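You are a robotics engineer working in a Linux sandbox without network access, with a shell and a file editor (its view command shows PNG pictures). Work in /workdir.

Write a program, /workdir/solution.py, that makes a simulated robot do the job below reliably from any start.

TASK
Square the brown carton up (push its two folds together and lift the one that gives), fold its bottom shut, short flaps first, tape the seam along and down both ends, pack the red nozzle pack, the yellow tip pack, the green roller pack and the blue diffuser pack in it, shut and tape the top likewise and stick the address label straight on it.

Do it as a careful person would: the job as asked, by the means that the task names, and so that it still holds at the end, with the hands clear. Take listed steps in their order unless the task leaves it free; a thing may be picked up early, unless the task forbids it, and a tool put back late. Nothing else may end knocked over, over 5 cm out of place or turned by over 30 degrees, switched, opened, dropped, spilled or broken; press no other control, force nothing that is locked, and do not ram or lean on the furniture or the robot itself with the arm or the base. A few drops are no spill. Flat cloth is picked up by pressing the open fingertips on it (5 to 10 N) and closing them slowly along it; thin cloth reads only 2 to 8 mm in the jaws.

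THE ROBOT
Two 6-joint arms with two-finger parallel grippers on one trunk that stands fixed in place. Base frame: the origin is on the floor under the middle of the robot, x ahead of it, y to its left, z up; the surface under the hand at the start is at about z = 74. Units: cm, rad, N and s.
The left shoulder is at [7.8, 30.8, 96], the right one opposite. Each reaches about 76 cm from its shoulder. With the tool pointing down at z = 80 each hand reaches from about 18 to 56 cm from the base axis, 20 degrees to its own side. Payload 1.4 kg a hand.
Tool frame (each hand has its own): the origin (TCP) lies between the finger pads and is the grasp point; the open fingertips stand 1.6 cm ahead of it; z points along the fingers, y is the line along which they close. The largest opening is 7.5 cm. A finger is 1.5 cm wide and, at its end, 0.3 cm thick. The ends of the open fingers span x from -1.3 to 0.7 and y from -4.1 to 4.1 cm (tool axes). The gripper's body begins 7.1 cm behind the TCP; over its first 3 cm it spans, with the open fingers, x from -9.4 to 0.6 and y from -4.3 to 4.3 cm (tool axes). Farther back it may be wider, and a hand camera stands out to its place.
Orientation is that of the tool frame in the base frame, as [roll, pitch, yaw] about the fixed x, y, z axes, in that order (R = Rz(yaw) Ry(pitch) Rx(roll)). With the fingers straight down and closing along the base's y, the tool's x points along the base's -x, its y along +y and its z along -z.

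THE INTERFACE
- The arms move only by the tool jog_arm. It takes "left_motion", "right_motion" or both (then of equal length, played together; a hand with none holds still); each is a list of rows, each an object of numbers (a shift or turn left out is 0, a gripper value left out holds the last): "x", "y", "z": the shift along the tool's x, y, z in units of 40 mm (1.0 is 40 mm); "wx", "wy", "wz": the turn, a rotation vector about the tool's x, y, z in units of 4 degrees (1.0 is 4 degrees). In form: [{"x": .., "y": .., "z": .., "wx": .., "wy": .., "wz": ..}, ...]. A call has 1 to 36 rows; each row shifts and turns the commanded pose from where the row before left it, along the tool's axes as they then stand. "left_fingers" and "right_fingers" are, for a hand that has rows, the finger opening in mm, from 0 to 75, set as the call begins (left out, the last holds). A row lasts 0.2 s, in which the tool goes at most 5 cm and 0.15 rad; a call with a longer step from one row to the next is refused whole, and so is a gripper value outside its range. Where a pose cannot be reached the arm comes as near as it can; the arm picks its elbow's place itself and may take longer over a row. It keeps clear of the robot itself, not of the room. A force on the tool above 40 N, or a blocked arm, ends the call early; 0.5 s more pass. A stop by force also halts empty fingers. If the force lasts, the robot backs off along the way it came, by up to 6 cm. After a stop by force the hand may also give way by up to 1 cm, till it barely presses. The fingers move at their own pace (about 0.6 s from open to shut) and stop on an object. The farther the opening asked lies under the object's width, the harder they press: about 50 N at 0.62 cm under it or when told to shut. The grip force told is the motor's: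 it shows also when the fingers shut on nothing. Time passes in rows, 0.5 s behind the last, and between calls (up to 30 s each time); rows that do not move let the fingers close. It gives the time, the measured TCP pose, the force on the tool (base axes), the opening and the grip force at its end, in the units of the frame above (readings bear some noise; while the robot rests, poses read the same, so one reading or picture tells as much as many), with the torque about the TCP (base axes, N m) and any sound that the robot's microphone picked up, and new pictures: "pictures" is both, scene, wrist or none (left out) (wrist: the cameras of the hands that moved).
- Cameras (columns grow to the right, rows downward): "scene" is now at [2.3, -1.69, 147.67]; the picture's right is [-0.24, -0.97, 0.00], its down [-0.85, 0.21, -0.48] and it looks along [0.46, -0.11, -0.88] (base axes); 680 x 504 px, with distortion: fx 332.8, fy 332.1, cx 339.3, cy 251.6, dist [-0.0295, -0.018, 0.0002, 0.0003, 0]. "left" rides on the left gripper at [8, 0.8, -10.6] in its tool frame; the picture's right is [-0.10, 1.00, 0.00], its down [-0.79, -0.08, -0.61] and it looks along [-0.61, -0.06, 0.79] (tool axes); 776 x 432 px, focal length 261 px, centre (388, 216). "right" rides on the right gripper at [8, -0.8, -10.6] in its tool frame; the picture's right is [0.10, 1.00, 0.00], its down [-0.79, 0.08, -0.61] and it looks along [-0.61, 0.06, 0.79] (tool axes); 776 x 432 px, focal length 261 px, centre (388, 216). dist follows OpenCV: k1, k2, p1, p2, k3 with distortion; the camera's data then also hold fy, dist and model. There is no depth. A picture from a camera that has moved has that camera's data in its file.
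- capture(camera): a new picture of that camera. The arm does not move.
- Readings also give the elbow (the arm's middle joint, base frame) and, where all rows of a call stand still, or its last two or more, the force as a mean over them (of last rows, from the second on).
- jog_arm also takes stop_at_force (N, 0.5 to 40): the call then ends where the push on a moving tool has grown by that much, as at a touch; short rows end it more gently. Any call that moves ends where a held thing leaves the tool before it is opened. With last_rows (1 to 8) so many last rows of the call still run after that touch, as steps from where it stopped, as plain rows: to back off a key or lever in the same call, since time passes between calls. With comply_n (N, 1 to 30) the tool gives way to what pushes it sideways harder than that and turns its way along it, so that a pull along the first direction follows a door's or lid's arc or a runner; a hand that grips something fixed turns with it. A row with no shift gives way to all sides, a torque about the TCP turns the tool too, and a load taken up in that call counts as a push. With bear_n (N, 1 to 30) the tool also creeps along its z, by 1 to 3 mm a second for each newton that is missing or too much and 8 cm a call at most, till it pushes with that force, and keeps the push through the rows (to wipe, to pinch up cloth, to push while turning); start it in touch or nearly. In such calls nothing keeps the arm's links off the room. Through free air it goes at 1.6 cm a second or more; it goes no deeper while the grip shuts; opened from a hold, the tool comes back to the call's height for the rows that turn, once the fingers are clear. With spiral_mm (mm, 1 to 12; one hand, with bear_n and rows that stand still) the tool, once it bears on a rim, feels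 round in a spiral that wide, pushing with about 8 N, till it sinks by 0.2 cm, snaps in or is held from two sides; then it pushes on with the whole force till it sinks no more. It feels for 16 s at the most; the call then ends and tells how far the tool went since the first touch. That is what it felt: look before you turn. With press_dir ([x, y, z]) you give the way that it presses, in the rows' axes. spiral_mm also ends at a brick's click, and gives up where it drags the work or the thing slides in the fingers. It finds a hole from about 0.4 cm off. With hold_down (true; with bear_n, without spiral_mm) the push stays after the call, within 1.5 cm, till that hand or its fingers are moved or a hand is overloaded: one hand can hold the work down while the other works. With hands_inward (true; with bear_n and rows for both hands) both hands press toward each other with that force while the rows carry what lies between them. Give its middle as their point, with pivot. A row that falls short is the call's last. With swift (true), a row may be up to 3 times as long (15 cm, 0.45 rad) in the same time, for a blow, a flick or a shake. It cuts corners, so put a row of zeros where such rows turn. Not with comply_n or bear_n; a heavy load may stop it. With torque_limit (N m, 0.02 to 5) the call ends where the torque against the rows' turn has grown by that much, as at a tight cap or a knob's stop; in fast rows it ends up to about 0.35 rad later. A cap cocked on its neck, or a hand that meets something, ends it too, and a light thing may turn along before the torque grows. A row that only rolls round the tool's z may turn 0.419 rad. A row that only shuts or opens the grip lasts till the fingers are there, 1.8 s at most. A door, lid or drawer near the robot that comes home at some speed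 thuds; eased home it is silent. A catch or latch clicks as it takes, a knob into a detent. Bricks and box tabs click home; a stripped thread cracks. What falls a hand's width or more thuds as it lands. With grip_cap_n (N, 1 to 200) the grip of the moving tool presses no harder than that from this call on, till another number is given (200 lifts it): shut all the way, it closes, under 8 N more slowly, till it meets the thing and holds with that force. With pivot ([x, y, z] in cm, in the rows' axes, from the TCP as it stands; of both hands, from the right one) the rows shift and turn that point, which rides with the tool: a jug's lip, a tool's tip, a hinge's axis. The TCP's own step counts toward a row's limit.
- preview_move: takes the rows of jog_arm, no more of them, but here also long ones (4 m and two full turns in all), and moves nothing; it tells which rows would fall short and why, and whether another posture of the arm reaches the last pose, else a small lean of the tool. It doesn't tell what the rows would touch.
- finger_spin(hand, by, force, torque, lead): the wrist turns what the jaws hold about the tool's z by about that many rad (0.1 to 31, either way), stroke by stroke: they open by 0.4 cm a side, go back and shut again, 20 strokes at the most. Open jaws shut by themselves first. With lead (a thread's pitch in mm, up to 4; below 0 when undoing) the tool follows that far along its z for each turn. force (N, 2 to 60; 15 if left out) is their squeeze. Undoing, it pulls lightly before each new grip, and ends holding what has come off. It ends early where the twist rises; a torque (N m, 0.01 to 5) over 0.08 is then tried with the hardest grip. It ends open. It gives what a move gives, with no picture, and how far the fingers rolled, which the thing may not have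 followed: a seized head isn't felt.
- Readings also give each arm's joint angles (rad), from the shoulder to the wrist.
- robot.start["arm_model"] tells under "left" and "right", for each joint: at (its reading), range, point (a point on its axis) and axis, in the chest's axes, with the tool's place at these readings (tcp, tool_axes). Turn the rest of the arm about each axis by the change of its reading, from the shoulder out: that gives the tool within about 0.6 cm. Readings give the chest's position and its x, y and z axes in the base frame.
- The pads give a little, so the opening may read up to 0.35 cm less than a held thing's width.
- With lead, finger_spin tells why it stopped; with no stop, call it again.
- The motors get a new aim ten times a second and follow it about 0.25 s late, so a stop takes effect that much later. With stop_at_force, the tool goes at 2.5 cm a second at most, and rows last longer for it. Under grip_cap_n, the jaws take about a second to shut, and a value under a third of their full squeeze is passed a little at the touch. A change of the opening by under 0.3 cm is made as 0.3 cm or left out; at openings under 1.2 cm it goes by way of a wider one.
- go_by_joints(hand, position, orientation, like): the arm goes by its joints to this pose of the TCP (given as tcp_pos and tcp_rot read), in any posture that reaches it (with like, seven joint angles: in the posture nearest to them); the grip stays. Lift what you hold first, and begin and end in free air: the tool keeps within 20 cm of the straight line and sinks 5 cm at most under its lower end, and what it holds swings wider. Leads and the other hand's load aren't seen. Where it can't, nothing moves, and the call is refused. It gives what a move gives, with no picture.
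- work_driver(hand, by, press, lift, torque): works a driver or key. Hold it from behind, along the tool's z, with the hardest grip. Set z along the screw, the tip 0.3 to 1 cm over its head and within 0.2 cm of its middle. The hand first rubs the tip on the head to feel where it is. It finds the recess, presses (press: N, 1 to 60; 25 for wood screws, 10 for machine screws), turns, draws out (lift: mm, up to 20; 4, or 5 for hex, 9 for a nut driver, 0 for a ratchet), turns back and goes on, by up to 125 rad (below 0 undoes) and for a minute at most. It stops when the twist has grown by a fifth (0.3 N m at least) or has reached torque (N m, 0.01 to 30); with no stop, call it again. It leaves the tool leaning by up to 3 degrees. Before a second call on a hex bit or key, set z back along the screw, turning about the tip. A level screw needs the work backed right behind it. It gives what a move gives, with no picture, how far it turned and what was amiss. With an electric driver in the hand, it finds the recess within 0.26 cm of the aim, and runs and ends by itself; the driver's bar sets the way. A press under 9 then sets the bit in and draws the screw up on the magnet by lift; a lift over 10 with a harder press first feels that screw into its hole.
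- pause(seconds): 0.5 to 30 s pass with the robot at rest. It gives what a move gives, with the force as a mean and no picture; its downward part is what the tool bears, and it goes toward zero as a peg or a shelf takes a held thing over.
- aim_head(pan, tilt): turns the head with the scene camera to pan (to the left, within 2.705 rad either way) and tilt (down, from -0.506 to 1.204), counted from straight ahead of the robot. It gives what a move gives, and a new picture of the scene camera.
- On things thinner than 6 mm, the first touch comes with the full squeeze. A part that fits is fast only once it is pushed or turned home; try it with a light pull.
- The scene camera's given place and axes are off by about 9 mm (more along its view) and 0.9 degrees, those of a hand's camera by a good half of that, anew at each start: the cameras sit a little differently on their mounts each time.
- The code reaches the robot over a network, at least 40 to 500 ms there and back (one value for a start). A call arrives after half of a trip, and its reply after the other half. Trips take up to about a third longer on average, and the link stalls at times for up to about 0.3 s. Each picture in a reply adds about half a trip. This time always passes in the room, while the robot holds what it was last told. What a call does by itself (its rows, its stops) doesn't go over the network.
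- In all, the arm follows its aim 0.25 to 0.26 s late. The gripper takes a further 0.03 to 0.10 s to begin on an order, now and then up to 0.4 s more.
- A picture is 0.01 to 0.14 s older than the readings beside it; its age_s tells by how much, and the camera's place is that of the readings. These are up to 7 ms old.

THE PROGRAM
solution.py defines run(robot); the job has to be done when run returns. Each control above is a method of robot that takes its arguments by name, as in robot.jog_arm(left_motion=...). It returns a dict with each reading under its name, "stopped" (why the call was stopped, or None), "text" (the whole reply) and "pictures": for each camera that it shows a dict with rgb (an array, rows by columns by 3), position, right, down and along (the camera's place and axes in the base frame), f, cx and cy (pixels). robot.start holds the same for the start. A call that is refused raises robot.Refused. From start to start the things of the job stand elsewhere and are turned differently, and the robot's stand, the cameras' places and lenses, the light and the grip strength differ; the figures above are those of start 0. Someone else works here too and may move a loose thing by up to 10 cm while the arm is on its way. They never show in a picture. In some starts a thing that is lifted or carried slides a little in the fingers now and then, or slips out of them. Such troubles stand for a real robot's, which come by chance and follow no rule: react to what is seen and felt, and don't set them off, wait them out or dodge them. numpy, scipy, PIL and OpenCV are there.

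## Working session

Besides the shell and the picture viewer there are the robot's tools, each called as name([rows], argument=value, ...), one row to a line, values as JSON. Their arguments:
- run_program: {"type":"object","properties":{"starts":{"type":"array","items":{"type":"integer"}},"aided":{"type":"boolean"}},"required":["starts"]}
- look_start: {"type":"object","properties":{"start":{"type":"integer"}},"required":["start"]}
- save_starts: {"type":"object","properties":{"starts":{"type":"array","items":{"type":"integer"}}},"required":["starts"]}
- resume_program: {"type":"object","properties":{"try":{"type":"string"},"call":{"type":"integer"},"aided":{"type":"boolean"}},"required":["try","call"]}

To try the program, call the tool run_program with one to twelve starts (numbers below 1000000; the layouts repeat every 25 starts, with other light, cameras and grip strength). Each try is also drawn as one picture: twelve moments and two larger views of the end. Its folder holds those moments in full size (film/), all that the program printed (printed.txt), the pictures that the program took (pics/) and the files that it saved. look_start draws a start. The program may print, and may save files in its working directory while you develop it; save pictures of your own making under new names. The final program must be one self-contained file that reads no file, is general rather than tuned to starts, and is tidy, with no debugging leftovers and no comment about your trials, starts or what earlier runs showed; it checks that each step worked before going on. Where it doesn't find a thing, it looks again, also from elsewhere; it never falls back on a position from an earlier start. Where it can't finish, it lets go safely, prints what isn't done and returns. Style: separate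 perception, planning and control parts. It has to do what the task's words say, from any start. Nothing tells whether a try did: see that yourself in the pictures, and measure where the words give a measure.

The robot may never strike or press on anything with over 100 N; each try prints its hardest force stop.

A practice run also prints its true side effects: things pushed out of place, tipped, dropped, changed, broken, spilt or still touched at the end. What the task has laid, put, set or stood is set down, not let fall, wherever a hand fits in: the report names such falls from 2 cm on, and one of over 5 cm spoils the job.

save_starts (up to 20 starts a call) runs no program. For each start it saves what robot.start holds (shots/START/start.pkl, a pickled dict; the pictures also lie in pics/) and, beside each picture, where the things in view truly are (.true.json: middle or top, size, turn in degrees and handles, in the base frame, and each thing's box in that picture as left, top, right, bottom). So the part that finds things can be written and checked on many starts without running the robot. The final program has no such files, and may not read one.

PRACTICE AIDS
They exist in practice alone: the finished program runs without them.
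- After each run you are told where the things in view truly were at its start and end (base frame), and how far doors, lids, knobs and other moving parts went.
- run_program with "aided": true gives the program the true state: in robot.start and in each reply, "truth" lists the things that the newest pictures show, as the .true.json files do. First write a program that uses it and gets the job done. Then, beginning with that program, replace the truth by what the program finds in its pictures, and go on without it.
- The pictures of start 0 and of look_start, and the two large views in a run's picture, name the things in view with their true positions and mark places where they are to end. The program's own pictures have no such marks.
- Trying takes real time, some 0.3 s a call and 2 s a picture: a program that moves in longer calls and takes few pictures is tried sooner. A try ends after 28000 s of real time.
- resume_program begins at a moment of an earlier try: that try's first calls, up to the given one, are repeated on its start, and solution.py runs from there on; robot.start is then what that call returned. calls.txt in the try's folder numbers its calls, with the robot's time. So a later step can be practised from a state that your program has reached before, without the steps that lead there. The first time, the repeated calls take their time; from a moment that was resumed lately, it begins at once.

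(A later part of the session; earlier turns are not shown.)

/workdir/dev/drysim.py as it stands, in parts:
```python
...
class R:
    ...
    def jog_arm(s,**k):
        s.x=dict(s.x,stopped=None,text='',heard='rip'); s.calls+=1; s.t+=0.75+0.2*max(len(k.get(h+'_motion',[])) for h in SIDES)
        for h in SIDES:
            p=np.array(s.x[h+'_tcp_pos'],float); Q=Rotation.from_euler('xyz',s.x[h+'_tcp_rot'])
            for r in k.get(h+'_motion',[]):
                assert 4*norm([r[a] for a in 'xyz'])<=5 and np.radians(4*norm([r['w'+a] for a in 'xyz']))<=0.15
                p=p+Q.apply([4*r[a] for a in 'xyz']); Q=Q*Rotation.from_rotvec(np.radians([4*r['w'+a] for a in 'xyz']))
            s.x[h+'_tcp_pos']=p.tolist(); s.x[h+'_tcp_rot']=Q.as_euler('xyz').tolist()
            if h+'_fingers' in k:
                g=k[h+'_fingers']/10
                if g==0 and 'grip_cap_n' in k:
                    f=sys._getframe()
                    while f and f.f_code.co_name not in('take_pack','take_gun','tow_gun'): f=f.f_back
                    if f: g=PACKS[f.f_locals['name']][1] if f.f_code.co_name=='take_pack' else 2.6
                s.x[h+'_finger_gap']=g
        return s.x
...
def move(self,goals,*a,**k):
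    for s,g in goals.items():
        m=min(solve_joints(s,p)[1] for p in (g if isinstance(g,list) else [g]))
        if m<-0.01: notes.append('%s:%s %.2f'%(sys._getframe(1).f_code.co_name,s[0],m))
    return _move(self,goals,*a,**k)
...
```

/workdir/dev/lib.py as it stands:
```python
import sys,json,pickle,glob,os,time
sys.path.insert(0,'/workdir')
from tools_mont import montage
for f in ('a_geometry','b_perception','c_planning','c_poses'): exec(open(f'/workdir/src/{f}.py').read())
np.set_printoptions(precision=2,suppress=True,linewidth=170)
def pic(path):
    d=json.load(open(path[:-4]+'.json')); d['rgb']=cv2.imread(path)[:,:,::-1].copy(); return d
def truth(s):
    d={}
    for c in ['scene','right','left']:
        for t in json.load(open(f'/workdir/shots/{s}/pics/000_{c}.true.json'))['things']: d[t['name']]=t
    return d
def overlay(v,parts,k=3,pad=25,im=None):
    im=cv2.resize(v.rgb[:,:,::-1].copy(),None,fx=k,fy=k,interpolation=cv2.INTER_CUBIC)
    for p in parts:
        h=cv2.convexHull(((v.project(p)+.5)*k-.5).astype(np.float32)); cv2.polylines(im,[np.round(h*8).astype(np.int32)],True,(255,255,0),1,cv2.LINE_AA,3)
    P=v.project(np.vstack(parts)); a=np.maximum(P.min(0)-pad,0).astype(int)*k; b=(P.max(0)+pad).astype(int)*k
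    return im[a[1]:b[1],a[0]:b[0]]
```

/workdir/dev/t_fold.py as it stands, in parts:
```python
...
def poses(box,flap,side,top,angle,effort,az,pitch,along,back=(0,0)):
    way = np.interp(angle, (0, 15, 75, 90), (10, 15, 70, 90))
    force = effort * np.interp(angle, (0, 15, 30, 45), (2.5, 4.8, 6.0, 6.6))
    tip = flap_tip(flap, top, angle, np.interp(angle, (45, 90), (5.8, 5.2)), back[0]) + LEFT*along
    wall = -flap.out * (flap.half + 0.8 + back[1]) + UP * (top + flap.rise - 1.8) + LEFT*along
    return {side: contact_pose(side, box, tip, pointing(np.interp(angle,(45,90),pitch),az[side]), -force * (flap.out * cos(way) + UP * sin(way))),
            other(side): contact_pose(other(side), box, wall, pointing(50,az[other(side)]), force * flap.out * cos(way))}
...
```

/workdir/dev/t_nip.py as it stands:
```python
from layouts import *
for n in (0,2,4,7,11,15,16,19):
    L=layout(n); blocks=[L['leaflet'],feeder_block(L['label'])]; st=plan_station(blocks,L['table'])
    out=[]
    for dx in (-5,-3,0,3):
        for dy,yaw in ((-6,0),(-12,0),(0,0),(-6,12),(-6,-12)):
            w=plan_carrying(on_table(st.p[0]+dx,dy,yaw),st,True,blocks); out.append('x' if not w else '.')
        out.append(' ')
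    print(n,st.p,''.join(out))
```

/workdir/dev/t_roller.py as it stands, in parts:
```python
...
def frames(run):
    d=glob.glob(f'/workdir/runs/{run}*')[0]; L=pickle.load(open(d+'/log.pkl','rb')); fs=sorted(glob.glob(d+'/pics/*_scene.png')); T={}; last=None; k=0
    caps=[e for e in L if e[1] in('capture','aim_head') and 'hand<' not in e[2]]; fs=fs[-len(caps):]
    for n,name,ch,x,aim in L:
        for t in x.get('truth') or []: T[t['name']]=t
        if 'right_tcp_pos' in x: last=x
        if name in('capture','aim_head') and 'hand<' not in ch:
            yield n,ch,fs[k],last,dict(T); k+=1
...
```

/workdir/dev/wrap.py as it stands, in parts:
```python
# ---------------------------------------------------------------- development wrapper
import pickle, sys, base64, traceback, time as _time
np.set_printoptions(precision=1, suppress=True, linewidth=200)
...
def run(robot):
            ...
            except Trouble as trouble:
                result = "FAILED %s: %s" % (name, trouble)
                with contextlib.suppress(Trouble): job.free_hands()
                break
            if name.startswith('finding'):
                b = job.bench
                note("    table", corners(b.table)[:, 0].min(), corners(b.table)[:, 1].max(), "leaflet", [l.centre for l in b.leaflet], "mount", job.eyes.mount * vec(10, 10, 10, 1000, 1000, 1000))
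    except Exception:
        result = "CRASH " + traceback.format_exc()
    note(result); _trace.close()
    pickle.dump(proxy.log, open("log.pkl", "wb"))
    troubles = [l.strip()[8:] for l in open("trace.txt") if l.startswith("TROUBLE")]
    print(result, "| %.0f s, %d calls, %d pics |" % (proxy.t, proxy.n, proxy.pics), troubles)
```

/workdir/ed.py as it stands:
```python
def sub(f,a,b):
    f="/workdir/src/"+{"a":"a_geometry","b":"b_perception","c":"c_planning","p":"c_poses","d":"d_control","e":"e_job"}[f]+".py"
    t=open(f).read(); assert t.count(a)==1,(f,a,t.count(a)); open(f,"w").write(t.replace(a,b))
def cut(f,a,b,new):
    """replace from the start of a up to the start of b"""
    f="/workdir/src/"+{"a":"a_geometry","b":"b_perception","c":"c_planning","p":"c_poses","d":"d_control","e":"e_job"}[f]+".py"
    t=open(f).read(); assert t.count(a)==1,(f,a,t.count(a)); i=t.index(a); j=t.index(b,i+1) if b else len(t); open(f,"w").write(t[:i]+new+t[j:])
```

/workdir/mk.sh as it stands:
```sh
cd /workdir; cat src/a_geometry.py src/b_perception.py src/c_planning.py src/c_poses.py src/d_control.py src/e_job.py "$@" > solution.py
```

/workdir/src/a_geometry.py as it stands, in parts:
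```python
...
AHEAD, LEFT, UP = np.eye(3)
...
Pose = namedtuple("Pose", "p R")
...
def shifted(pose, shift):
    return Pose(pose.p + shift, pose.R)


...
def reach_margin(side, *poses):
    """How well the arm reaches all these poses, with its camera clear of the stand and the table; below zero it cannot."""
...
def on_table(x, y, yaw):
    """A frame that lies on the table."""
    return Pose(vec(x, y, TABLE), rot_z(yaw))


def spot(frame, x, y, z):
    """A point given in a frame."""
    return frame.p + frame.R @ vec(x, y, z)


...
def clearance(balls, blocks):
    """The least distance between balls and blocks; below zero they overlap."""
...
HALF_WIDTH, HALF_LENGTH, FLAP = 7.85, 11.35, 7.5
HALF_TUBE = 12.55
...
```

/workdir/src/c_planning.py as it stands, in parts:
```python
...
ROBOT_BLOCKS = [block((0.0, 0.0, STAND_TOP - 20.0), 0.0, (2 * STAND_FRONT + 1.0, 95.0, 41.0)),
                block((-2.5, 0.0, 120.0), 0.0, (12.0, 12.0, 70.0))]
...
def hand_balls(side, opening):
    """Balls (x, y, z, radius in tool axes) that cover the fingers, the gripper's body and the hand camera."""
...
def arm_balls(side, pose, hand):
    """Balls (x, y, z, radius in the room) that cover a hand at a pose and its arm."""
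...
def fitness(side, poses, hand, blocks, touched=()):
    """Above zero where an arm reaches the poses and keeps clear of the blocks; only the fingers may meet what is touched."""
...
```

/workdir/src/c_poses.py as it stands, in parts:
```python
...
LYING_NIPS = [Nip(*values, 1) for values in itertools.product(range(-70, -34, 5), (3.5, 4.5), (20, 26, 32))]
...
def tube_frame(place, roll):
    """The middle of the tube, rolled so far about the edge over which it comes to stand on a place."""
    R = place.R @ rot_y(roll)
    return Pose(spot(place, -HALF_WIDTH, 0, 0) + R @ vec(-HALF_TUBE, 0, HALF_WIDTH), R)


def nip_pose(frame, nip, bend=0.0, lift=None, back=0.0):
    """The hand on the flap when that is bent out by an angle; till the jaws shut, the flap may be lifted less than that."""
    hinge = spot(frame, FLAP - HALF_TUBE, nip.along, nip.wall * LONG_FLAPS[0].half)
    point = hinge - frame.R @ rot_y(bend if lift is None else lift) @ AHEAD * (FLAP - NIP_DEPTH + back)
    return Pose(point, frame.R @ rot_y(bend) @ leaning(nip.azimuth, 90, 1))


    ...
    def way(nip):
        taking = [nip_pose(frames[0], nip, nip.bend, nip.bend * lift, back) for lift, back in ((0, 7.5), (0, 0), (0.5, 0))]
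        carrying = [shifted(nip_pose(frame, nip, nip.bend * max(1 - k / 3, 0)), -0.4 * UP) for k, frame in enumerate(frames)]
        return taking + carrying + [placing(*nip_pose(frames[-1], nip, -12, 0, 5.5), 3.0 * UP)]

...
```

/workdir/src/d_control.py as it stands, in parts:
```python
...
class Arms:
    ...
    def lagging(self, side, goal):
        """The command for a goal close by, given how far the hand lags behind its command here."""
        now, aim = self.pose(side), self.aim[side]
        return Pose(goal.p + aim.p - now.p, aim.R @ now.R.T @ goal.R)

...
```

```bash
cd /workdir/dev; cat > t_nip2.py <<'E'
from layouts import *
hand=hand_balls("left",7.5)
for x in (36,38,40,42):
  for y in (-6,-12):
    fr=tube_frame(Pose(spot(on_table(x,y,0),HALF_TUBE+HALF_WIDTH,0,0),np.eye(3)),0)
    s='%d %d '%(x,y)
    for back in (0,5.5,7.5):
        for extra in ((0,) if back==0 else (0,20)):
            best=max((min(reach_margin('left',p),(clearance(arm_balls('left',p,hand),ROBOT_BLOCKS)-0.6)/10),reach_margin('left',p),tuple(n)[:3]) for n in LYING_NIPS for p in [nip_pose(fr,n,n.bend+extra,0,back)])
            s+='| b%.1f+%d %.2f r%.2f %s'%(back,extra,*best)
    print(s)
print(HALF_TUBE,FLAP)
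E
python3 t_nip2.py; sed -n 81,99p ../src/c_poses.py
```

```text
36 -6 | b0.0+0 0.15 r0.23 (-55, 3.5, 32)| b5.5+0 -0.06 r0.31 (-40, 4.5, 32)| b5.5+20 0.02 r0.41 (-35, 4.5, 26)| b7.5+0 -0.10 r0.17 (-55, 3.5, 32)| b7.5+20 -0.04 r0.09 (-70, 3.5, 32)
36 -12 | b0.0+0 0.15 r0.46 (-55, 3.5, 32)| b5.5+0 -0.06 r0.29 (-45, 4.5, 32)| b5.5+20 0.02 r0.41 (-35, 4.5, 26)| b7.5+0 -0.10 r0.20 (-55, 4.5, 32)| b7.5+20 -0.04 r0.21 (-70, 4.5, 32)
38 -6 | b0.0+0 0.25 r0.26 (-55, 3.5, 32)| b5.5+0 -0.00 r0.37 (-40, 3.5, 32)| b5.5+20 0.13 r0.50 (-35, 4.5, 32)| b7.5+0 -0.06 r0.31 (-40, 4.5, 32)| b7.5+20 0.02 r0.41 (-35, 4.5, 26)
38 -12 | b0.0+0 0.25 r0.49 (-55, 3.5, 32)| b5.5+0 -0.00 r0.38 (-40, 4.5, 32)| b5.5+20 0.13 r0.50 (-35, 4.5, 32)| b7.5+0 -0.06 r0.29 (-45, 4.5, 32)| b7.5+20 0.02 r0.41 (-35, 4.5, 26)
40 -6 | b0.0+0 0.35 r0.38 (-45, 3.5, 32)| b5.5+0 0.07 r0.45 (-35, 3.5, 32)| b5.5+20 0.24 r0.59 (-35, 3.5, 32)| b7.5+0 -0.00 r0.37 (-40, 3.5, 32)| b7.5+20 0.13 r0.50 (-35, 4.5, 32)
40 -12 | b0.0+0 0.36 r0.52 (-55, 3.5, 32)| b5.5+0 0.08 r0.18 (-70, 3.5, 32)| b5.5+20 0.24 r0.59 (-35, 4.5, 32)| b7.5+0 -0.00 r0.38 (-40, 4.5, 32)| b7.5+20 0.13 r0.50 (-35, 4.5, 32)
42 -6 | b0.0+0 0.46 r0.47 (-40, 3.5, 32)| b5.5+0 0.17 r0.28 (-50, 3.5, 32)| b5.5+20 0.35 r0.63 (-35, 3.5, 32)| b7.5+0 0.07 r0.45 (-35, 3.5, 32)| b7.5+20 0.24 r0.59 (-35, 3.5, 32)
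42 -12 | b0.0+0 0.46 r0.55 (-55, 3.5, 32)| b5.5+0 0.18 r0.21 (-70, 3.5, 32)| b5.5+20 0.35 r0.70 (-35, 4.5, 32)| b7.5+0 0.08 r0.18 (-70, 3.5, 32)| b7.5+20 0.24 r0.59 (-35, 4.5, 32)
12.55 7.5
def plan_squaring_place(carton, station, blocks, table, bother):
    """Where the flat carton is best squared: where it lies, unless a place by the station is worth the bother."""
    def rate(frame):
        braced, giving = spot(frame, 0, FOLD_BRACED, 0), spot(frame, 0, FOLD_GIVING, 0)
        along = frame.R @ LEFT
        if not within(table, [braced + 3 * along, giving - 3 * along, frame.p], 6.0):
            return -1.0
        swept = min(gap_between(flat_block(f), blocks) for f in sweep(carton, frame)[1:]) - min(gap_between(flat_block(carton), blocks), 1.5)
        left = [bracing_pose(frame, braced + 0.5 * UP, angle) for angle in (0, 105, OVERBEND)]
        right = [fork_pose(frame, giving - 3.5 * along)] + [fork_pose(frame, giving + frame.R @ fold_arc(angle)) for angle in (60, OVERBEND)]
        return min(0.05 + swept / 10, (frame.p[0] - NEAREST_TUBE) / 20, fitness("left", left, hand_balls("left", 0.0), blocks), fitness("right", right, hand_balls("right", FORK_OPENING), blocks))

    def cost(frame):
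        offset = frame.p - station.p + 7.0 * LEFT
        return 0.008 * norm(offset * vec(1, 0.7, 0)) + 0.003 * abs(yaw_of(frame.R) + 3) + bother * (frame is not carton)

    places = [on_table(station.p[0] + x, station.p[1] + y, yaw) for x in range(-6, 5, 2) for y in range(-11, 6, 2) for yaw in (-15, -3, 9)]
    return best_of([carton] + places, rate, cost)
```

```bash
cd /workdir; cat > /tmp/e4.py <<'E'
from ed import sub,cut
cut('p','''    """The left hand's way that stands the tube''','''    if lying:''','''    """The left hand's way that stands the tube on a place, or None; a tube that lies is drawn near while it is low and then
    tipped up. The jaws open at the first pose, are round the flap at the third and shut from the fifth to the last but one."""
''')
sub('p','''((0, 7.5), (0, 0), (0.5, 0))]
''','''((0, 6.2), (0, 5.0), (0, 0), (0.5, 0))]
        taking[0] = shifted(taking[0], frames[0].R @ UP * 2.2 * lying)
''')
sub('p','fitness("left", poses[1:2], hand * vec','fitness("left", poses[2:3], hand * vec')
sub('p','poses[:2] + poses[3:], hand','poses[:3] + poses[4:], hand')
sub('e','''        entered, lifted, nipped = (arms.lagging("left", pose) for pose in way[1:4])
        arms.move({"left": entered}, step=1.2)
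''','''        level, entered, lifted, nipped = (arms.lagging("left", pose) for pose in way[1:5])
        arms.move({"left": [level, entered]}, step=1.2)
''')
sub('e','way[4:-1] if held else entered','way[5:-1] if held else entered')
sub('e','way[-1] if held else way[0]','way[-1] if held else way[1::-1]')
E
python3 /tmp/e4.py; cd dev; python3 t_nip.py; grep -n NEAREST_TUBE ../src/*.py; sed -i "s/if f: g=PACKS\[f.f_locals\['name'\]\]\[1\] if f.f_code.co_name=='take_pack' else 2.6/if f: g={'take_pack':lambda:PACKS[f.f_locals['name']][1],'carry_tube':lambda:0.27}.get(f.f_code.co_name,lambda:2.6)()/; s/not in('take_pack','take_gun','tow_gun')/not in('take_pack','take_gun','tow_gun','carry_tube')/" drysim.py; python3 drysim.py 4 15 | cut -c1-200; cd ..; ./mkdev.py
```

```text
0 [43. -4. 74.] .x.x. ..... ..... ..... 
2 [42. -4. 74.] xxxx. ...x. ..... ..... 
4 [40. -4. 74.] xxxxx xxxx. ..... ..... 
7 [41. -4. 74.] xxxx. .x.x. ..... ..... 
11 [39. -4. 74.] xxxxx xxxx. ...x. ..... 
15 [38. -4. 74.] xxxxx xxxxx .x.x. ..... 
16 [47.  0. 74.] ..... ..... ..... ..... 
19 [42. -4. 74.] xxxx. ...x. ..... ..... 
../src/c_poses.py:60:FORK_OPENING, OVERBEND, NEAREST_TUBE = 0.5, 133.0, 39.5
../src/c_poses.py:91:        return min(0.05 + swept / 10, (frame.p[0] - NEAREST_TUBE) / 20, fitness("left", left, hand_balls("left", 0.0), blocks), fitness("right", right, hand_balls("right", FORK_OPENING), blocks))
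4 OK 920s 331 calls 68 pics cpu 15 Lg(41,38,0) Ly(51,38,-90) Lb(44,28,-180) Rr(34,20,45) Lr(31,35,-90) carry[26. -3. 90.][ 0.66 -0.61 -0.43] shift(41,-8,61) shift(40,-4,-4) roll roll shift(41,-8,61)
15 OK 920s 322 calls 70 pics cpu 22 Lb(41,30,-180) Lg(51,30,0) Lr(54,20,-180) drag(40,-11,-3) carry[25. -6. 90.][ 0.66 -0.61 -0.43] shift(40,-8,61) shift(38,-4,-4) roll roll shift(41,-9,61) shift(35,-
```

```bash
cd /workdir; sed -i 's/0.5, 133.0, 39.5/0.5, 133.0, 40.5/' src/c_poses.py; ./mkdev.py
```

```text
(no output)
```

run_program(starts=[0,2,5,7], aided=true)

```text
start 0: the program ran to its end; ended at 4 s after 1 calls; force stops 0; side effects: none; picture: runs/093_start0/film.png
truly, at the start (base frame, cm): brown carton middle [43.6, -23.1, 74.2], turned -72.0 degrees; red nozzle pack middle [43.4, -3.7, 75.5], turned 99.0 degrees; brown carton inside top [39.4, -24.6, 81.8], turned -72.0 degrees; yellow tip pack middle [39.0, 8.3, 75.4], turned -92.0 degrees; green roller pack middle [61.9, 4.9, 75.6], turned 133.0 degrees; blue diffuser pack middle [54.4, 15.4, 75.5], turned 33.0 degrees; address label middle [73.7, -6.7, 81.5], turned -87.0 degrees; brown carton left bottom flap middle [34.4, -22.5, 74.8], turned to 0.0 degrees (shut 90.0, open 0.0); brown carton front bottom flap middle [35.2, -25.9, 74.2], turned to 0.0 degrees (shut 90.0, open 0.0); brown carton left wall middle [42.5, -19.8, 74.8], turned to 2.0 degrees (shut 90.0, open 0.0); brown carton back bottom flap middle [39.9, -40.2, 75.1], turned to 0.0 degrees (shut 90.0, open 0.0); brown carton left top flap middle [50.6, -17.1, 74.8], turned to 0.0 degrees (shut 90.0, open 0.0); brown carton front top flap middle [52.0, -20.4, 74.2], turned to 0.0 degrees (shut 90.0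, open 0.0); brown carton back wall middle [48.3, -37.4, 75.1], turned to 178.0 degrees (shut 90.0, open 0.0); brown carton back top flap middle [56.7, -34.6, 75.1], turned to 0.0 degrees (shut 90.0, open 0.0)
truly, at the end (base frame, cm): brown carton middle [43.6, -23.1, 74.2], turned -72.0 degrees; red nozzle pack middle [43.4, -3.7, 75.5], turned 99.0 degrees; brown carton inside top [39.4, -24.6, 81.8], turned -72.0 degrees; yellow tip pack middle [39.0, 8.3, 75.4], turned -92.0 degrees; green roller pack middle [61.9, 4.9, 75.6], turned 133.0 degrees; blue diffuser pack middle [54.4, 15.4, 75.5], turned 33.0 degrees; address label middle [73.7, -6.7, 81.5], turned -87.0 degrees; brown carton back bottom flap middle [39.9, -40.2, 75.1], turned to 0.0 degrees (shut 90.0, open 0.0); brown carton right bottom flap middle [41.4, -43.4, 74.4], turned to -0.0 degrees (shut 90.0, open 0.0); brown carton front bottom flap middle [35.2, -25.9, 74.2], turned to 0.0 degrees (shut 90.0, open 0.0); brown carton back wall middle [48.3, -37.4, 75.1], turned to 178.0 degrees (shut 90.0, open 0.0); brown carton left bottom flap middle [34.4, -22.5, 74.8], turned to 0.0 degrees (shut 90.0, open 0.0); brown carton left wall middle [42.5, -19.8, 74.8], turned to 2.0 degrees (shut 90.0, open 0.0)
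truly, parts that move: brown carton left bottom flap turns from 90 (shut) to 0 (open) degrees: 0 at the start, 0 to 0 on the way, 0 at the end; brown carton front bottom flap turns from 90 (shut) to 0 (open) degrees: 0 at the start, 0 to 0 on the way, 0 at the end; brown carton left wall turns from 90 (shut) to 0 (open) degrees: 2 at the start, 2 to 2 on the way, 2 at the end; brown carton back bottom flap turns from 90 (shut) to 0 (open) degrees: 0 at the start, 0 to 0 on the way, 0 at the end; brown carton left top flap turns from 90 (shut) to 0 (open) degrees: 0 at the start, 0 to 0 on the way, 0 at the end; brown carton front top flap turns from 90 (shut) to 0 (open) degrees: 0 at the start, 0 to 0 on the way, 0 at the end; brown carton back wall turns from 90 (shut) to 0 (open) degrees: 178 at the start, 178 to 178 on the way, 178 at the end; brown carton back top flap turns from 90 (shut) to 0 (open) degrees: 0 at the start, 0 to 0 on the way, 0 at the end
CRASH Traceback (most recent call last):
  File "solution.py", line 2443, in run
    try: step()
         ~~~~^^
  File "solution.py", line 1637, in look_round
    self.park()
    ~~~~~~~~~^^
  File "solution.py", line 1634, in park
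    self.arms.travel({side: PARKED[side] for side in sides or SIDES}, self.bench.blocks())
    ~~~~~~~~~~~~~~~~^^^^^^^^^^^^^^^^^^^^^^^^^^^^^^^^^^^^^^^^^^^^^^^^^^^^^^^^^^^^^^^^^^^^^^
  File "solution.py", line 1553, in travel
    expect(self.move(part, step=4.8, turn=8.2, fingers=fingers), "a hand fell short on its way")
           ~~~~~~~~~^^^^^^^^^^^^^^^^^^^^^^^^^^^^^^^^^^^^^^^^^^^
  File "solution.py", line 1514, in move
    return all(self.send({side: path[first:first + 36] for side, path in paths.items()}, fingers or {}, options)
               for first in range(0, max(map(len, paths.values())), 36))
  File "solution.py", line 1514, in <genexpr>
    return all(self.send({side: path[first:first + 36] for side, path in paths.items()}, fingers or {}, options)
               ~~~~~~~~~^^^^^^^^^^^^^^^^^^^^^^^^^^^^^^^^^^^^^^^^^^^^^^^^^^^^^^^^^^^^^^^^^^^^^^^^^^^^^^^^^^^^^^^^
  File "solution.py", line 1484, in send
    self.reply = self.robot.jog_arm(**call)
                 ~~~~~~~~~~~~~~~~~~^^^^^^^^
  File "solution.py", line 2384, in call
    note(re.sub(r"\[ +", "[", re.sub(r" +", " ", line)))
         ^^
NameError: name 're' is not defined. Did you forget to import 're'?
 | 4 s, 1 calls, 0 pics | []

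start 2: the program ran to its end; ended at 5 s after 1 calls; force stops 0; side effects: none; picture: runs/093_start2/film.png
truly, at the start (base frame, cm): brown carton middle [45.6, -16.2, 74.2], turned -69.0 degrees; red nozzle pack middle [37.4, 7.6, 75.5], turned -107.0 degrees; brown carton inside top [41.5, -17.8, 81.8], turned -69.0 degrees; yellow tip pack middle [46.6, 3.6, 75.4], turned 39.0 degrees; green roller pack middle [45.5, 16.4, 75.6], turned -167.0 degrees; blue diffuser pack middle [56.9, 10.3, 75.5], turned -8.0 degrees; address label middle [67.9, 3.1, 81.5], turned -77.0 degrees; brown carton left bottom flap middle [36.4, -16.0, 74.8], turned to 0.0 degrees (shut 90.0, open 0.0); brown carton front bottom flap middle [37.4, -19.4, 74.2], turned to 0.0 degrees (shut 90.0, open 0.0); brown carton left wall middle [44.3, -12.9, 74.8], turned to 2.0 degrees (shut 90.0, open 0.0); brown carton back bottom flap middle [42.8, -33.4, 75.1], turned to 0.0 degrees (shut 90.0, open 0.0); brown carton back wall middle [51.1, -30.1, 75.1], turned to 178.0 degrees (shut 90.0, open 0.0); brown carton left top flap middle [52.3, -9.8, 74.8], turned to 0.0 degrees (shut 90.0, open 0.0); brown carton front top flap middle [53.9, -13.0, 74.2], turned to 0.0 degrees (shut 90.0, open 0.0); brown carton back top flap middle [59.4, -26.9, 75.1], turned to 0.0 degrees (shut 90.0, open 0.0)
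truly, at the end (base frame, cm): brown carton middle [45.6, -16.2, 74.2], turned -69.0 degrees; red nozzle pack middle [37.4, 7.6, 75.5], turned -107.0 degrees; brown carton inside top [41.5, -17.8, 81.8], turned -69.0 degrees; yellow tip pack middle [46.6, 3.6, 75.4], turned 39.0 degrees; green roller pack middle [45.5, 16.4, 75.6], turned -167.0 degrees; blue diffuser pack middle [56.9, 10.3, 75.5], turned -8.0 degrees; address label middle [67.9, 3.1, 81.5], turned -77.0 degrees; brown carton back bottom flap middle [42.8, -33.4, 75.1], turned to 0.0 degrees (shut 90.0, open 0.0); brown carton right bottom flap middle [44.4, -36.5, 74.4], turned to -0.0 degrees (shut 90.0, open 0.0); brown carton front bottom flap middle [37.4, -19.4, 74.2], turned to 0.0 degrees (shut 90.0, open 0.0); brown carton back wall middle [51.1, -30.1, 75.1], turned to 178.0 degrees (shut 90.0, open 0.0); brown carton left bottom flap middle [36.4, -16.0, 74.8], turned to 0.0 degrees (shut 90.0, open 0.0)
truly, parts that move: brown carton left bottom flap turns from 90 (shut) to 0 (open) degrees: 0 at the start, 0 to 0 on the way, 0 at the end; brown carton front bottom flap turns from 90 (shut) to 0 (open) degrees: 0 at the start, 0 to 0 on the way, 0 at the end; brown carton left wall turns from 90 (shut) to 0 (open) degrees: 2 at the start, 2 to 2 on the way, 2 at the end; brown carton back bottom flap turns from 90 (shut) to 0 (open) degrees: 0 at the start, 0 to 0 on the way, 0 at the end; brown carton back wall turns from 90 (shut) to 0 (open) degrees: 178 at the start, 178 to 178 on the way, 178 at the end; brown carton left top flap turns from 90 (shut) to 0 (open) degrees: 0 at the start, 0 to 0 on the way, 0 at the end; brown carton front top flap turns from 90 (shut) to 0 (open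) degrees: 0 at the start, 0 to 0 on the way, 0 at the end; brown carton back top flap turns from 90 (shut) to 0 (open) degrees: 0 at the start, 0 to 0 on the way, 0 at the end
CRASH Traceback (most recent call last):
  File "solution.py", line 2443, in run
    try: step()
         ~~~~^^
  File "solution.py", line 1637, in look_round
    self.park()
    ~~~~~~~~~^^
  File "solution.py", line 1634, in park
    self.arms.travel({side: PARKED[side] for side in sides or SIDES}, self.bench.blocks())
    ~~~~~~~~~~~~~~~~^^^^^^^^^^^^^^^^^^^^^^^^^^^^^^^^^^^^^^^^^^^^^^^^^^^^^^^^^^^^^^^^^^^^^^
  File "solution.py", line 1553, in travel
    expect(self.move(part, step=4.8, turn=8.2, fingers=fingers), "a hand fell short on its way")
           ~~~~~~~~~^^^^^^^^^^^^^^^^^^^^^^^^^^^^^^^^^^^^^^^^^^^
  File "solution.py", line 1514, in move
    return all(self.send({side: path[first:first + 36] for side, path in paths.items()}, fingers or {}, options)
               for first in range(0, max(map(len, paths.values())), 36))
  File "solution.py", line 1514, in <genexpr>
    return all(self.send({side: path[first:first + 36] for side, path in paths.items()}, fingers or {}, options)
               ~~~~~~~~~^^^^^^^^^^^^^^^^^^^^^^^^^^^^^^^^^^^^^^^^^^^^^^^^^^^^^^^^^^^^^^^^^^^^^^^^^^^^^^^^^^^^^^^^
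  File "solution.py", line 1484, in send
    self.reply = self.robot.jog_arm(**call)
                 ~~~~~~~~~~~~~~~~~~^^^^^^^^
  File "solution.py", line 2384, in call
    note(re.sub(r"\[ +", "[", re.sub(r" +", " ", line)))
         ^^
NameError: name 're' is not defined. Did you forget to import 're'?
 | 5 s, 1 calls, 0 pics | []

start 5: the program ran to its end; ended at 4 s after 1 calls; force stops 0; side effects: none; picture: runs/093_start5/film.png
truly, at the start (base frame, cm): brown carton middle [43.0, -13.4, 74.2], turned -96.0 degrees; red nozzle pack middle [39.0, 21.1, 75.5], turned -96.0 degrees; brown carton inside top [38.5, -13.0, 81.8], turned -96.0 degrees; yellow tip pack middle [34.0, 10.4, 75.4], turned -117.0 degrees; green roller pack middle [51.1, 8.7, 75.6], turned 92.0 degrees; blue diffuser pack middle [47.7, 25.8, 75.5], turned -115.0 degrees; address label middle [67.2, 13.6, 81.5], turned -99.0 degrees; brown carton left bottom flap middle [34.9, -9.1, 74.8], turned to 0.0 degrees (shut 90.0, open 0.0); brown carton front bottom flap middle [34.1, -12.5, 74.2], turned to 0.0 degrees (shut 90.0, open 0.0); brown carton left wall middle [43.3, -9.9, 74.8], turned to 2.0 degrees (shut 90.0, open 0.0); brown carton back bottom flap middle [32.7, -27.5, 75.1], turned to 0.0 degrees (shut 90.0, open 0.0); brown carton back wall middle [41.5, -28.3, 75.1], turned to 178.0 degrees (shut 90.0, open 0.0); brown carton left top flap middle [51.8, -10.7, 74.8], turned to 0.0 degrees (shut 90.0, open 0.0); brown carton front top flap middle [51.8, -14.3, 74.2], turned to 0.0 degrees (shut 90.0, open 0.0); brown carton back top flap middle [50.4, -29.2, 75.1], turned to 0.0 degrees (shut 90.0, open 0.0); red tape gun middle [56.8, -42.5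, 76.9], turned 15.0 degrees
truly, at the end (base frame, cm): brown carton middle [43.0, -13.4, 74.2], turned -96.0 degrees; red nozzle pack middle [39.0, 21.1, 75.5], turned -96.0 degrees; brown carton inside top [38.5, -13.0, 81.8], turned -96.0 degrees; yellow tip pack middle [34.0, 10.4, 75.4], turned -117.0 degrees; green roller pack middle [51.1, 8.7, 75.6], turned 92.0 degrees; blue diffuser pack middle [47.7, 25.8, 75.5], turned -115.0 degrees; address label middle [67.2, 13.6, 81.5], turned -99.0 degrees; brown carton right bottom flap middle [32.7, -31.0, 74.4], turned to -0.0 degrees (shut 90.0, open 0.0); brown carton back bottom flap middle [32.7, -27.5, 75.1], turned to 0.0 degrees (shut 90.0, open 0.0); brown carton right wall middle [41.2, -31.8, 74.4], turned to 2.0 degrees (shut 90.0, open 0.0); brown carton back wall middle [41.5, -28.3, 75.1], turned to 178.0 degrees (shut 90.0, open 0.0); brown carton back top flap middle [50.4, -29.2, 75.1], turned to 0.0 degrees (shut 90.0, open 0.0)
truly, parts that move: brown carton left bottom flap turns from 90 (shut) to 0 (open) degrees: 0 at the start, 0 to 0 on the way, 0 at the end; brown carton front bottom flap turns from 90 (shut) to 0 (open) degrees: 0 at the start, 0 to 0 on the way, 0 at the end; brown carton left wall turns from 90 (shut) to 0 (open) degrees: 2 at the start, 2 to 2 on the way, 2 at the end; brown carton back bottom flap turns from 90 (shut) to 0 (open) degrees: 0 at the start, 0 to 0 on the way, 0 at the end; brown carton back wall turns from 90 (shut) to 0 (open) degrees: 178 at the start, 178 to 178 on the way, 178 at the end; brown carton left top flap turns from 90 (shut) to 0 (open) degrees: 0 at the start, 0 to 0 on the way, 0 at the end; brown carton front top flap turns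 from 90 (shut) to 0 (open) degrees: 0 at the start, 0 to 0 on the way, 0 at the end; brown carton back top flap turns from 90 (shut) to 0 (open) degrees: 0 at the start, 0 to 0 on the way, 0 at the end
CRASH Traceback (most recent call last):
  File "solution.py", line 2443, in run
    try: step()
         ~~~~^^
  File "solution.py", line 1637, in look_round
    self.park()
    ~~~~~~~~~^^
  File "solution.py", line 1634, in park
    self.arms.travel({side: PARKED[side] for side in sides or SIDES}, self.bench.blocks())
    ~~~~~~~~~~~~~~~~^^^^^^^^^^^^^^^^^^^^^^^^^^^^^^^^^^^^^^^^^^^^^^^^^^^^^^^^^^^^^^^^^^^^^^
  File "solution.py", line 1553, in travel
    expect(self.move(part, step=4.8, turn=8.2, fingers=fingers), "a hand fell short on its way")
           ~~~~~~~~~^^^^^^^^^^^^^^^^^^^^^^^^^^^^^^^^^^^^^^^^^^^
  File "solution.py", line 1514, in move
    return all(self.send({side: path[first:first + 36] for side, path in paths.items()}, fingers or {}, options)
               for first in range(0, max(map(len, paths.values())), 36))
  File "solution.py", line 1514, in <genexpr>
    return all(self.send({side: path[first:first + 36] for side, path in paths.items()}, fingers or {}, options)
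               ~~~~~~~~~^^^^^^^^^^^^^^^^^^^^^^^^^^^^^^^^^^^^^^^^^^^^^^^^^^^^^^^^^^^^^^^^^^^^^^^^^^^^^^^^^^^^^^^^
  File "solution.py", line 1484, in send
    self.reply = self.robot.jog_arm(**call)
                 ~~~~~~~~~~~~~~~~~~^^^^^^^^
  File "solution.py", line 2384, in call
    note(re.sub(r"\[ +", "[", re.sub(r" +", " ", line)))
         ^^
NameError: name 're' is not defined. Did you forget to import 're'?
 | 4 s, 1 calls, 0 pics | []

start 7: the program ran to its end; ended at 4 s after 1 calls; force stops 0; side effects: none; picture: runs/093_start7/film.png
truly, at the start (base frame, cm): brown carton middle [47.1, -26.2, 74.2], turned -11.0 degrees; red nozzle pack middle [39.2, -2.4, 75.5], turned -101.0 degrees; brown carton inside top [46.3, -30.6, 81.8], turned -11.0 degrees; yellow tip pack middle [36.7, 19.0, 75.4], turned 133.0 degrees; green roller pack middle [51.5, 20.7, 75.6], turned 102.0 degrees; blue diffuser pack middle [46.3, 9.3, 75.5], turned 16.0 degrees; address label middle [61.9, 1.8, 81.5], turned -108.0 degrees; brown carton left wall middle [43.6, -25.6, 74.8], turned to 2.0 degrees (shut 90.0, open 0.0); brown carton left top flap middle [45.2, -17.2, 74.8], turned to 0.0 degrees (shut 90.0, open 0.0); brown carton left bottom flap middle [42.1, -33.9, 74.8], turned to 0.0 degrees (shut 90.0, open 0.0); brown carton front top flap middle [48.7, -17.5, 74.2], turned to 0.0 degrees (shut 90.0, open 0.0); brown carton front bottom flap middle [45.5, -35.0, 74.2], turned to 0.0 degrees (shut 90.0, open 0.0); brown carton back wall middle [61.8, -29.0, 75.1], turned to 178.0 degrees (shut 90.0, open 0.0); brown carton back top flap middle [63.5, -20.2, 75.1], turned to 0.0 degrees (shut 90.0, open 0.0); brown carton back bottom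 flap middle [60.2, -37.7, 75.1], turned to 0.0 degrees (shut 90.0, open 0.0); brown carton right top flap middle [66.8, -21.3, 74.4], turned to -0.0 degrees (shut 90.0, open 0.0)
truly, at the end (base frame, cm): brown carton middle [47.1, -26.2, 74.2], turned -11.0 degrees; red nozzle pack middle [39.2, -2.4, 75.5], turned -101.0 degrees; brown carton inside top [46.3, -30.6, 81.8], turned -11.0 degrees; yellow tip pack middle [36.7, 19.0, 75.4], turned 133.0 degrees; green roller pack middle [51.5, 20.7, 75.6], turned 102.0 degrees; blue diffuser pack middle [46.3, 9.3, 75.5], turned 16.0 degrees; address label middle [61.9, 1.8, 81.5], turned -108.0 degrees; brown carton left bottom flap middle [42.1, -33.9, 74.8], turned to 0.0 degrees (shut 90.0, open 0.0); brown carton front bottom flap middle [45.5, -35.0, 74.2], turned to 0.0 degrees (shut 90.0, open 0.0); brown carton left wall middle [43.6, -25.6, 74.8], turned to 2.0 degrees (shut 90.0, open 0.0)
truly, parts that move: brown carton left wall turns from 90 (shut) to 0 (open) degrees: 2 at the start, 2 to 2 on the way, 2 at the end; brown carton left top flap turns from 90 (shut) to 0 (open) degrees: 0 at the start, 0 to 0 on the way, 0 at the end; brown carton left bottom flap turns from 90 (shut) to 0 (open) degrees: 0 at the start, 0 to 0 on the way, 0 at the end; brown carton front top flap turns from 90 (shut) to 0 (open) degrees: 0 at the start, 0 to 0 on the way, 0 at the end; brown carton front bottom flap turns from 90 (shut) to 0 (open) degrees: 0 at the start, 0 to 0 on the way, 0 at the end; brown carton back wall turns from 90 (shut) to 0 (open) degrees: 178 at the start, 178 to 178 on the way, 178 at the end; brown carton back top flap turns from 90 (shut) to 0 (open) degrees: 0 at the start, 0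 to 0 on the way, 0 at the end; brown carton back bottom flap turns from 90 (shut) to 0 (open) degrees: 0 at the start, 0 to 0 on the way, 0 at the end
CRASH Traceback (most recent call last):
  File "solution.py", line 2443, in run
    try: step()
         ~~~~^^
  File "solution.py", line 1637, in look_round
    self.park()
    ~~~~~~~~~^^
  File "solution.py", line 1634, in park
    self.arms.travel({side: PARKED[side] for side in sides or SIDES}, self.bench.blocks())
    ~~~~~~~~~~~~~~~~^^^^^^^^^^^^^^^^^^^^^^^^^^^^^^^^^^^^^^^^^^^^^^^^^^^^^^^^^^^^^^^^^^^^^^
  File "solution.py", line 1553, in travel
    expect(self.move(part, step=4.8, turn=8.2, fingers=fingers), "a hand fell short on its way")
           ~~~~~~~~~^^^^^^^^^^^^^^^^^^^^^^^^^^^^^^^^^^^^^^^^^^^
  File "solution.py", line 1514, in move
    return all(self.send({side: path[first:first + 36] for side, path in paths.items()}, fingers or {}, options)
               for first in range(0, max(map(len, paths.values())), 36))
  File "solution.py", line 1514, in <genexpr>
    return all(self.send({side: path[first:first + 36] for side, path in paths.items()}, fingers or {}, options)
               ~~~~~~~~~^^^^^^^^^^^^^^^^^^^^^^^^^^^^^^^^^^^^^^^^^^^^^^^^^^^^^^^^^^^^^^^^^^^^^^^^^^^^^^^^^^^^^^^^
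  File "solution.py", line 1484, in send
    self.reply = self.robot.jog_arm(**call)
                 ~~~~~~~~~~~~~~~~~~^^^^^^^^
  File "solution.py", line 2384, in call
    note(re.sub(r"\[ +", "[", re.sub(r" +", " ", line)))
         ^^
NameError: name 're' is not defined. Did you forget to import 're'?
 | 4 s, 1 calls, 0 pics | []
```

```bash
cd /workdir; sed -i 's/^import pickle, sys, base64/import re, pickle, sys, base64/; s/result = "CRASH " + traceback.format_exc()/note(traceback.format_exc()); result = "CRASH " + traceback.format_exc().splitlines()[-1]/' dev/wrap.py
cat > dev/names.py <<'E'
import dis,builtins,types,sys
t=open('/workdir/solution.py').read(); c=compile(t,'s','exec')
stored,loaded=set(),set()
def walk(c):
    for i in dis.get_instructions(c):
        if i.opname in('STORE_NAME','STORE_GLOBAL'): stored.add(i.argval)
        if i.opname in('LOAD_GLOBAL','LOAD_NAME'): loaded.add(i.argval)
    for k in c.co_consts:
        if isinstance(k,types.CodeType): walk(k)
walk(c); bad=loaded-stored-set(dir(builtins))-{'experiment'}
if bad: print('UNDEFINED',bad)
if len(sys.argv)>1:
    import re
    print('unused',[n for n in stored if len(re.findall(r'\b'+n+r'\b',t))<2 and not n.startswith('__')])
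E
echo "subprocess.run(['python3','/workdir/dev/names.py'])" >> mkdev.py; ./mkdev.py; python3 dev/names.py u
```

```text
unused ['true_box', 'exerted']
```

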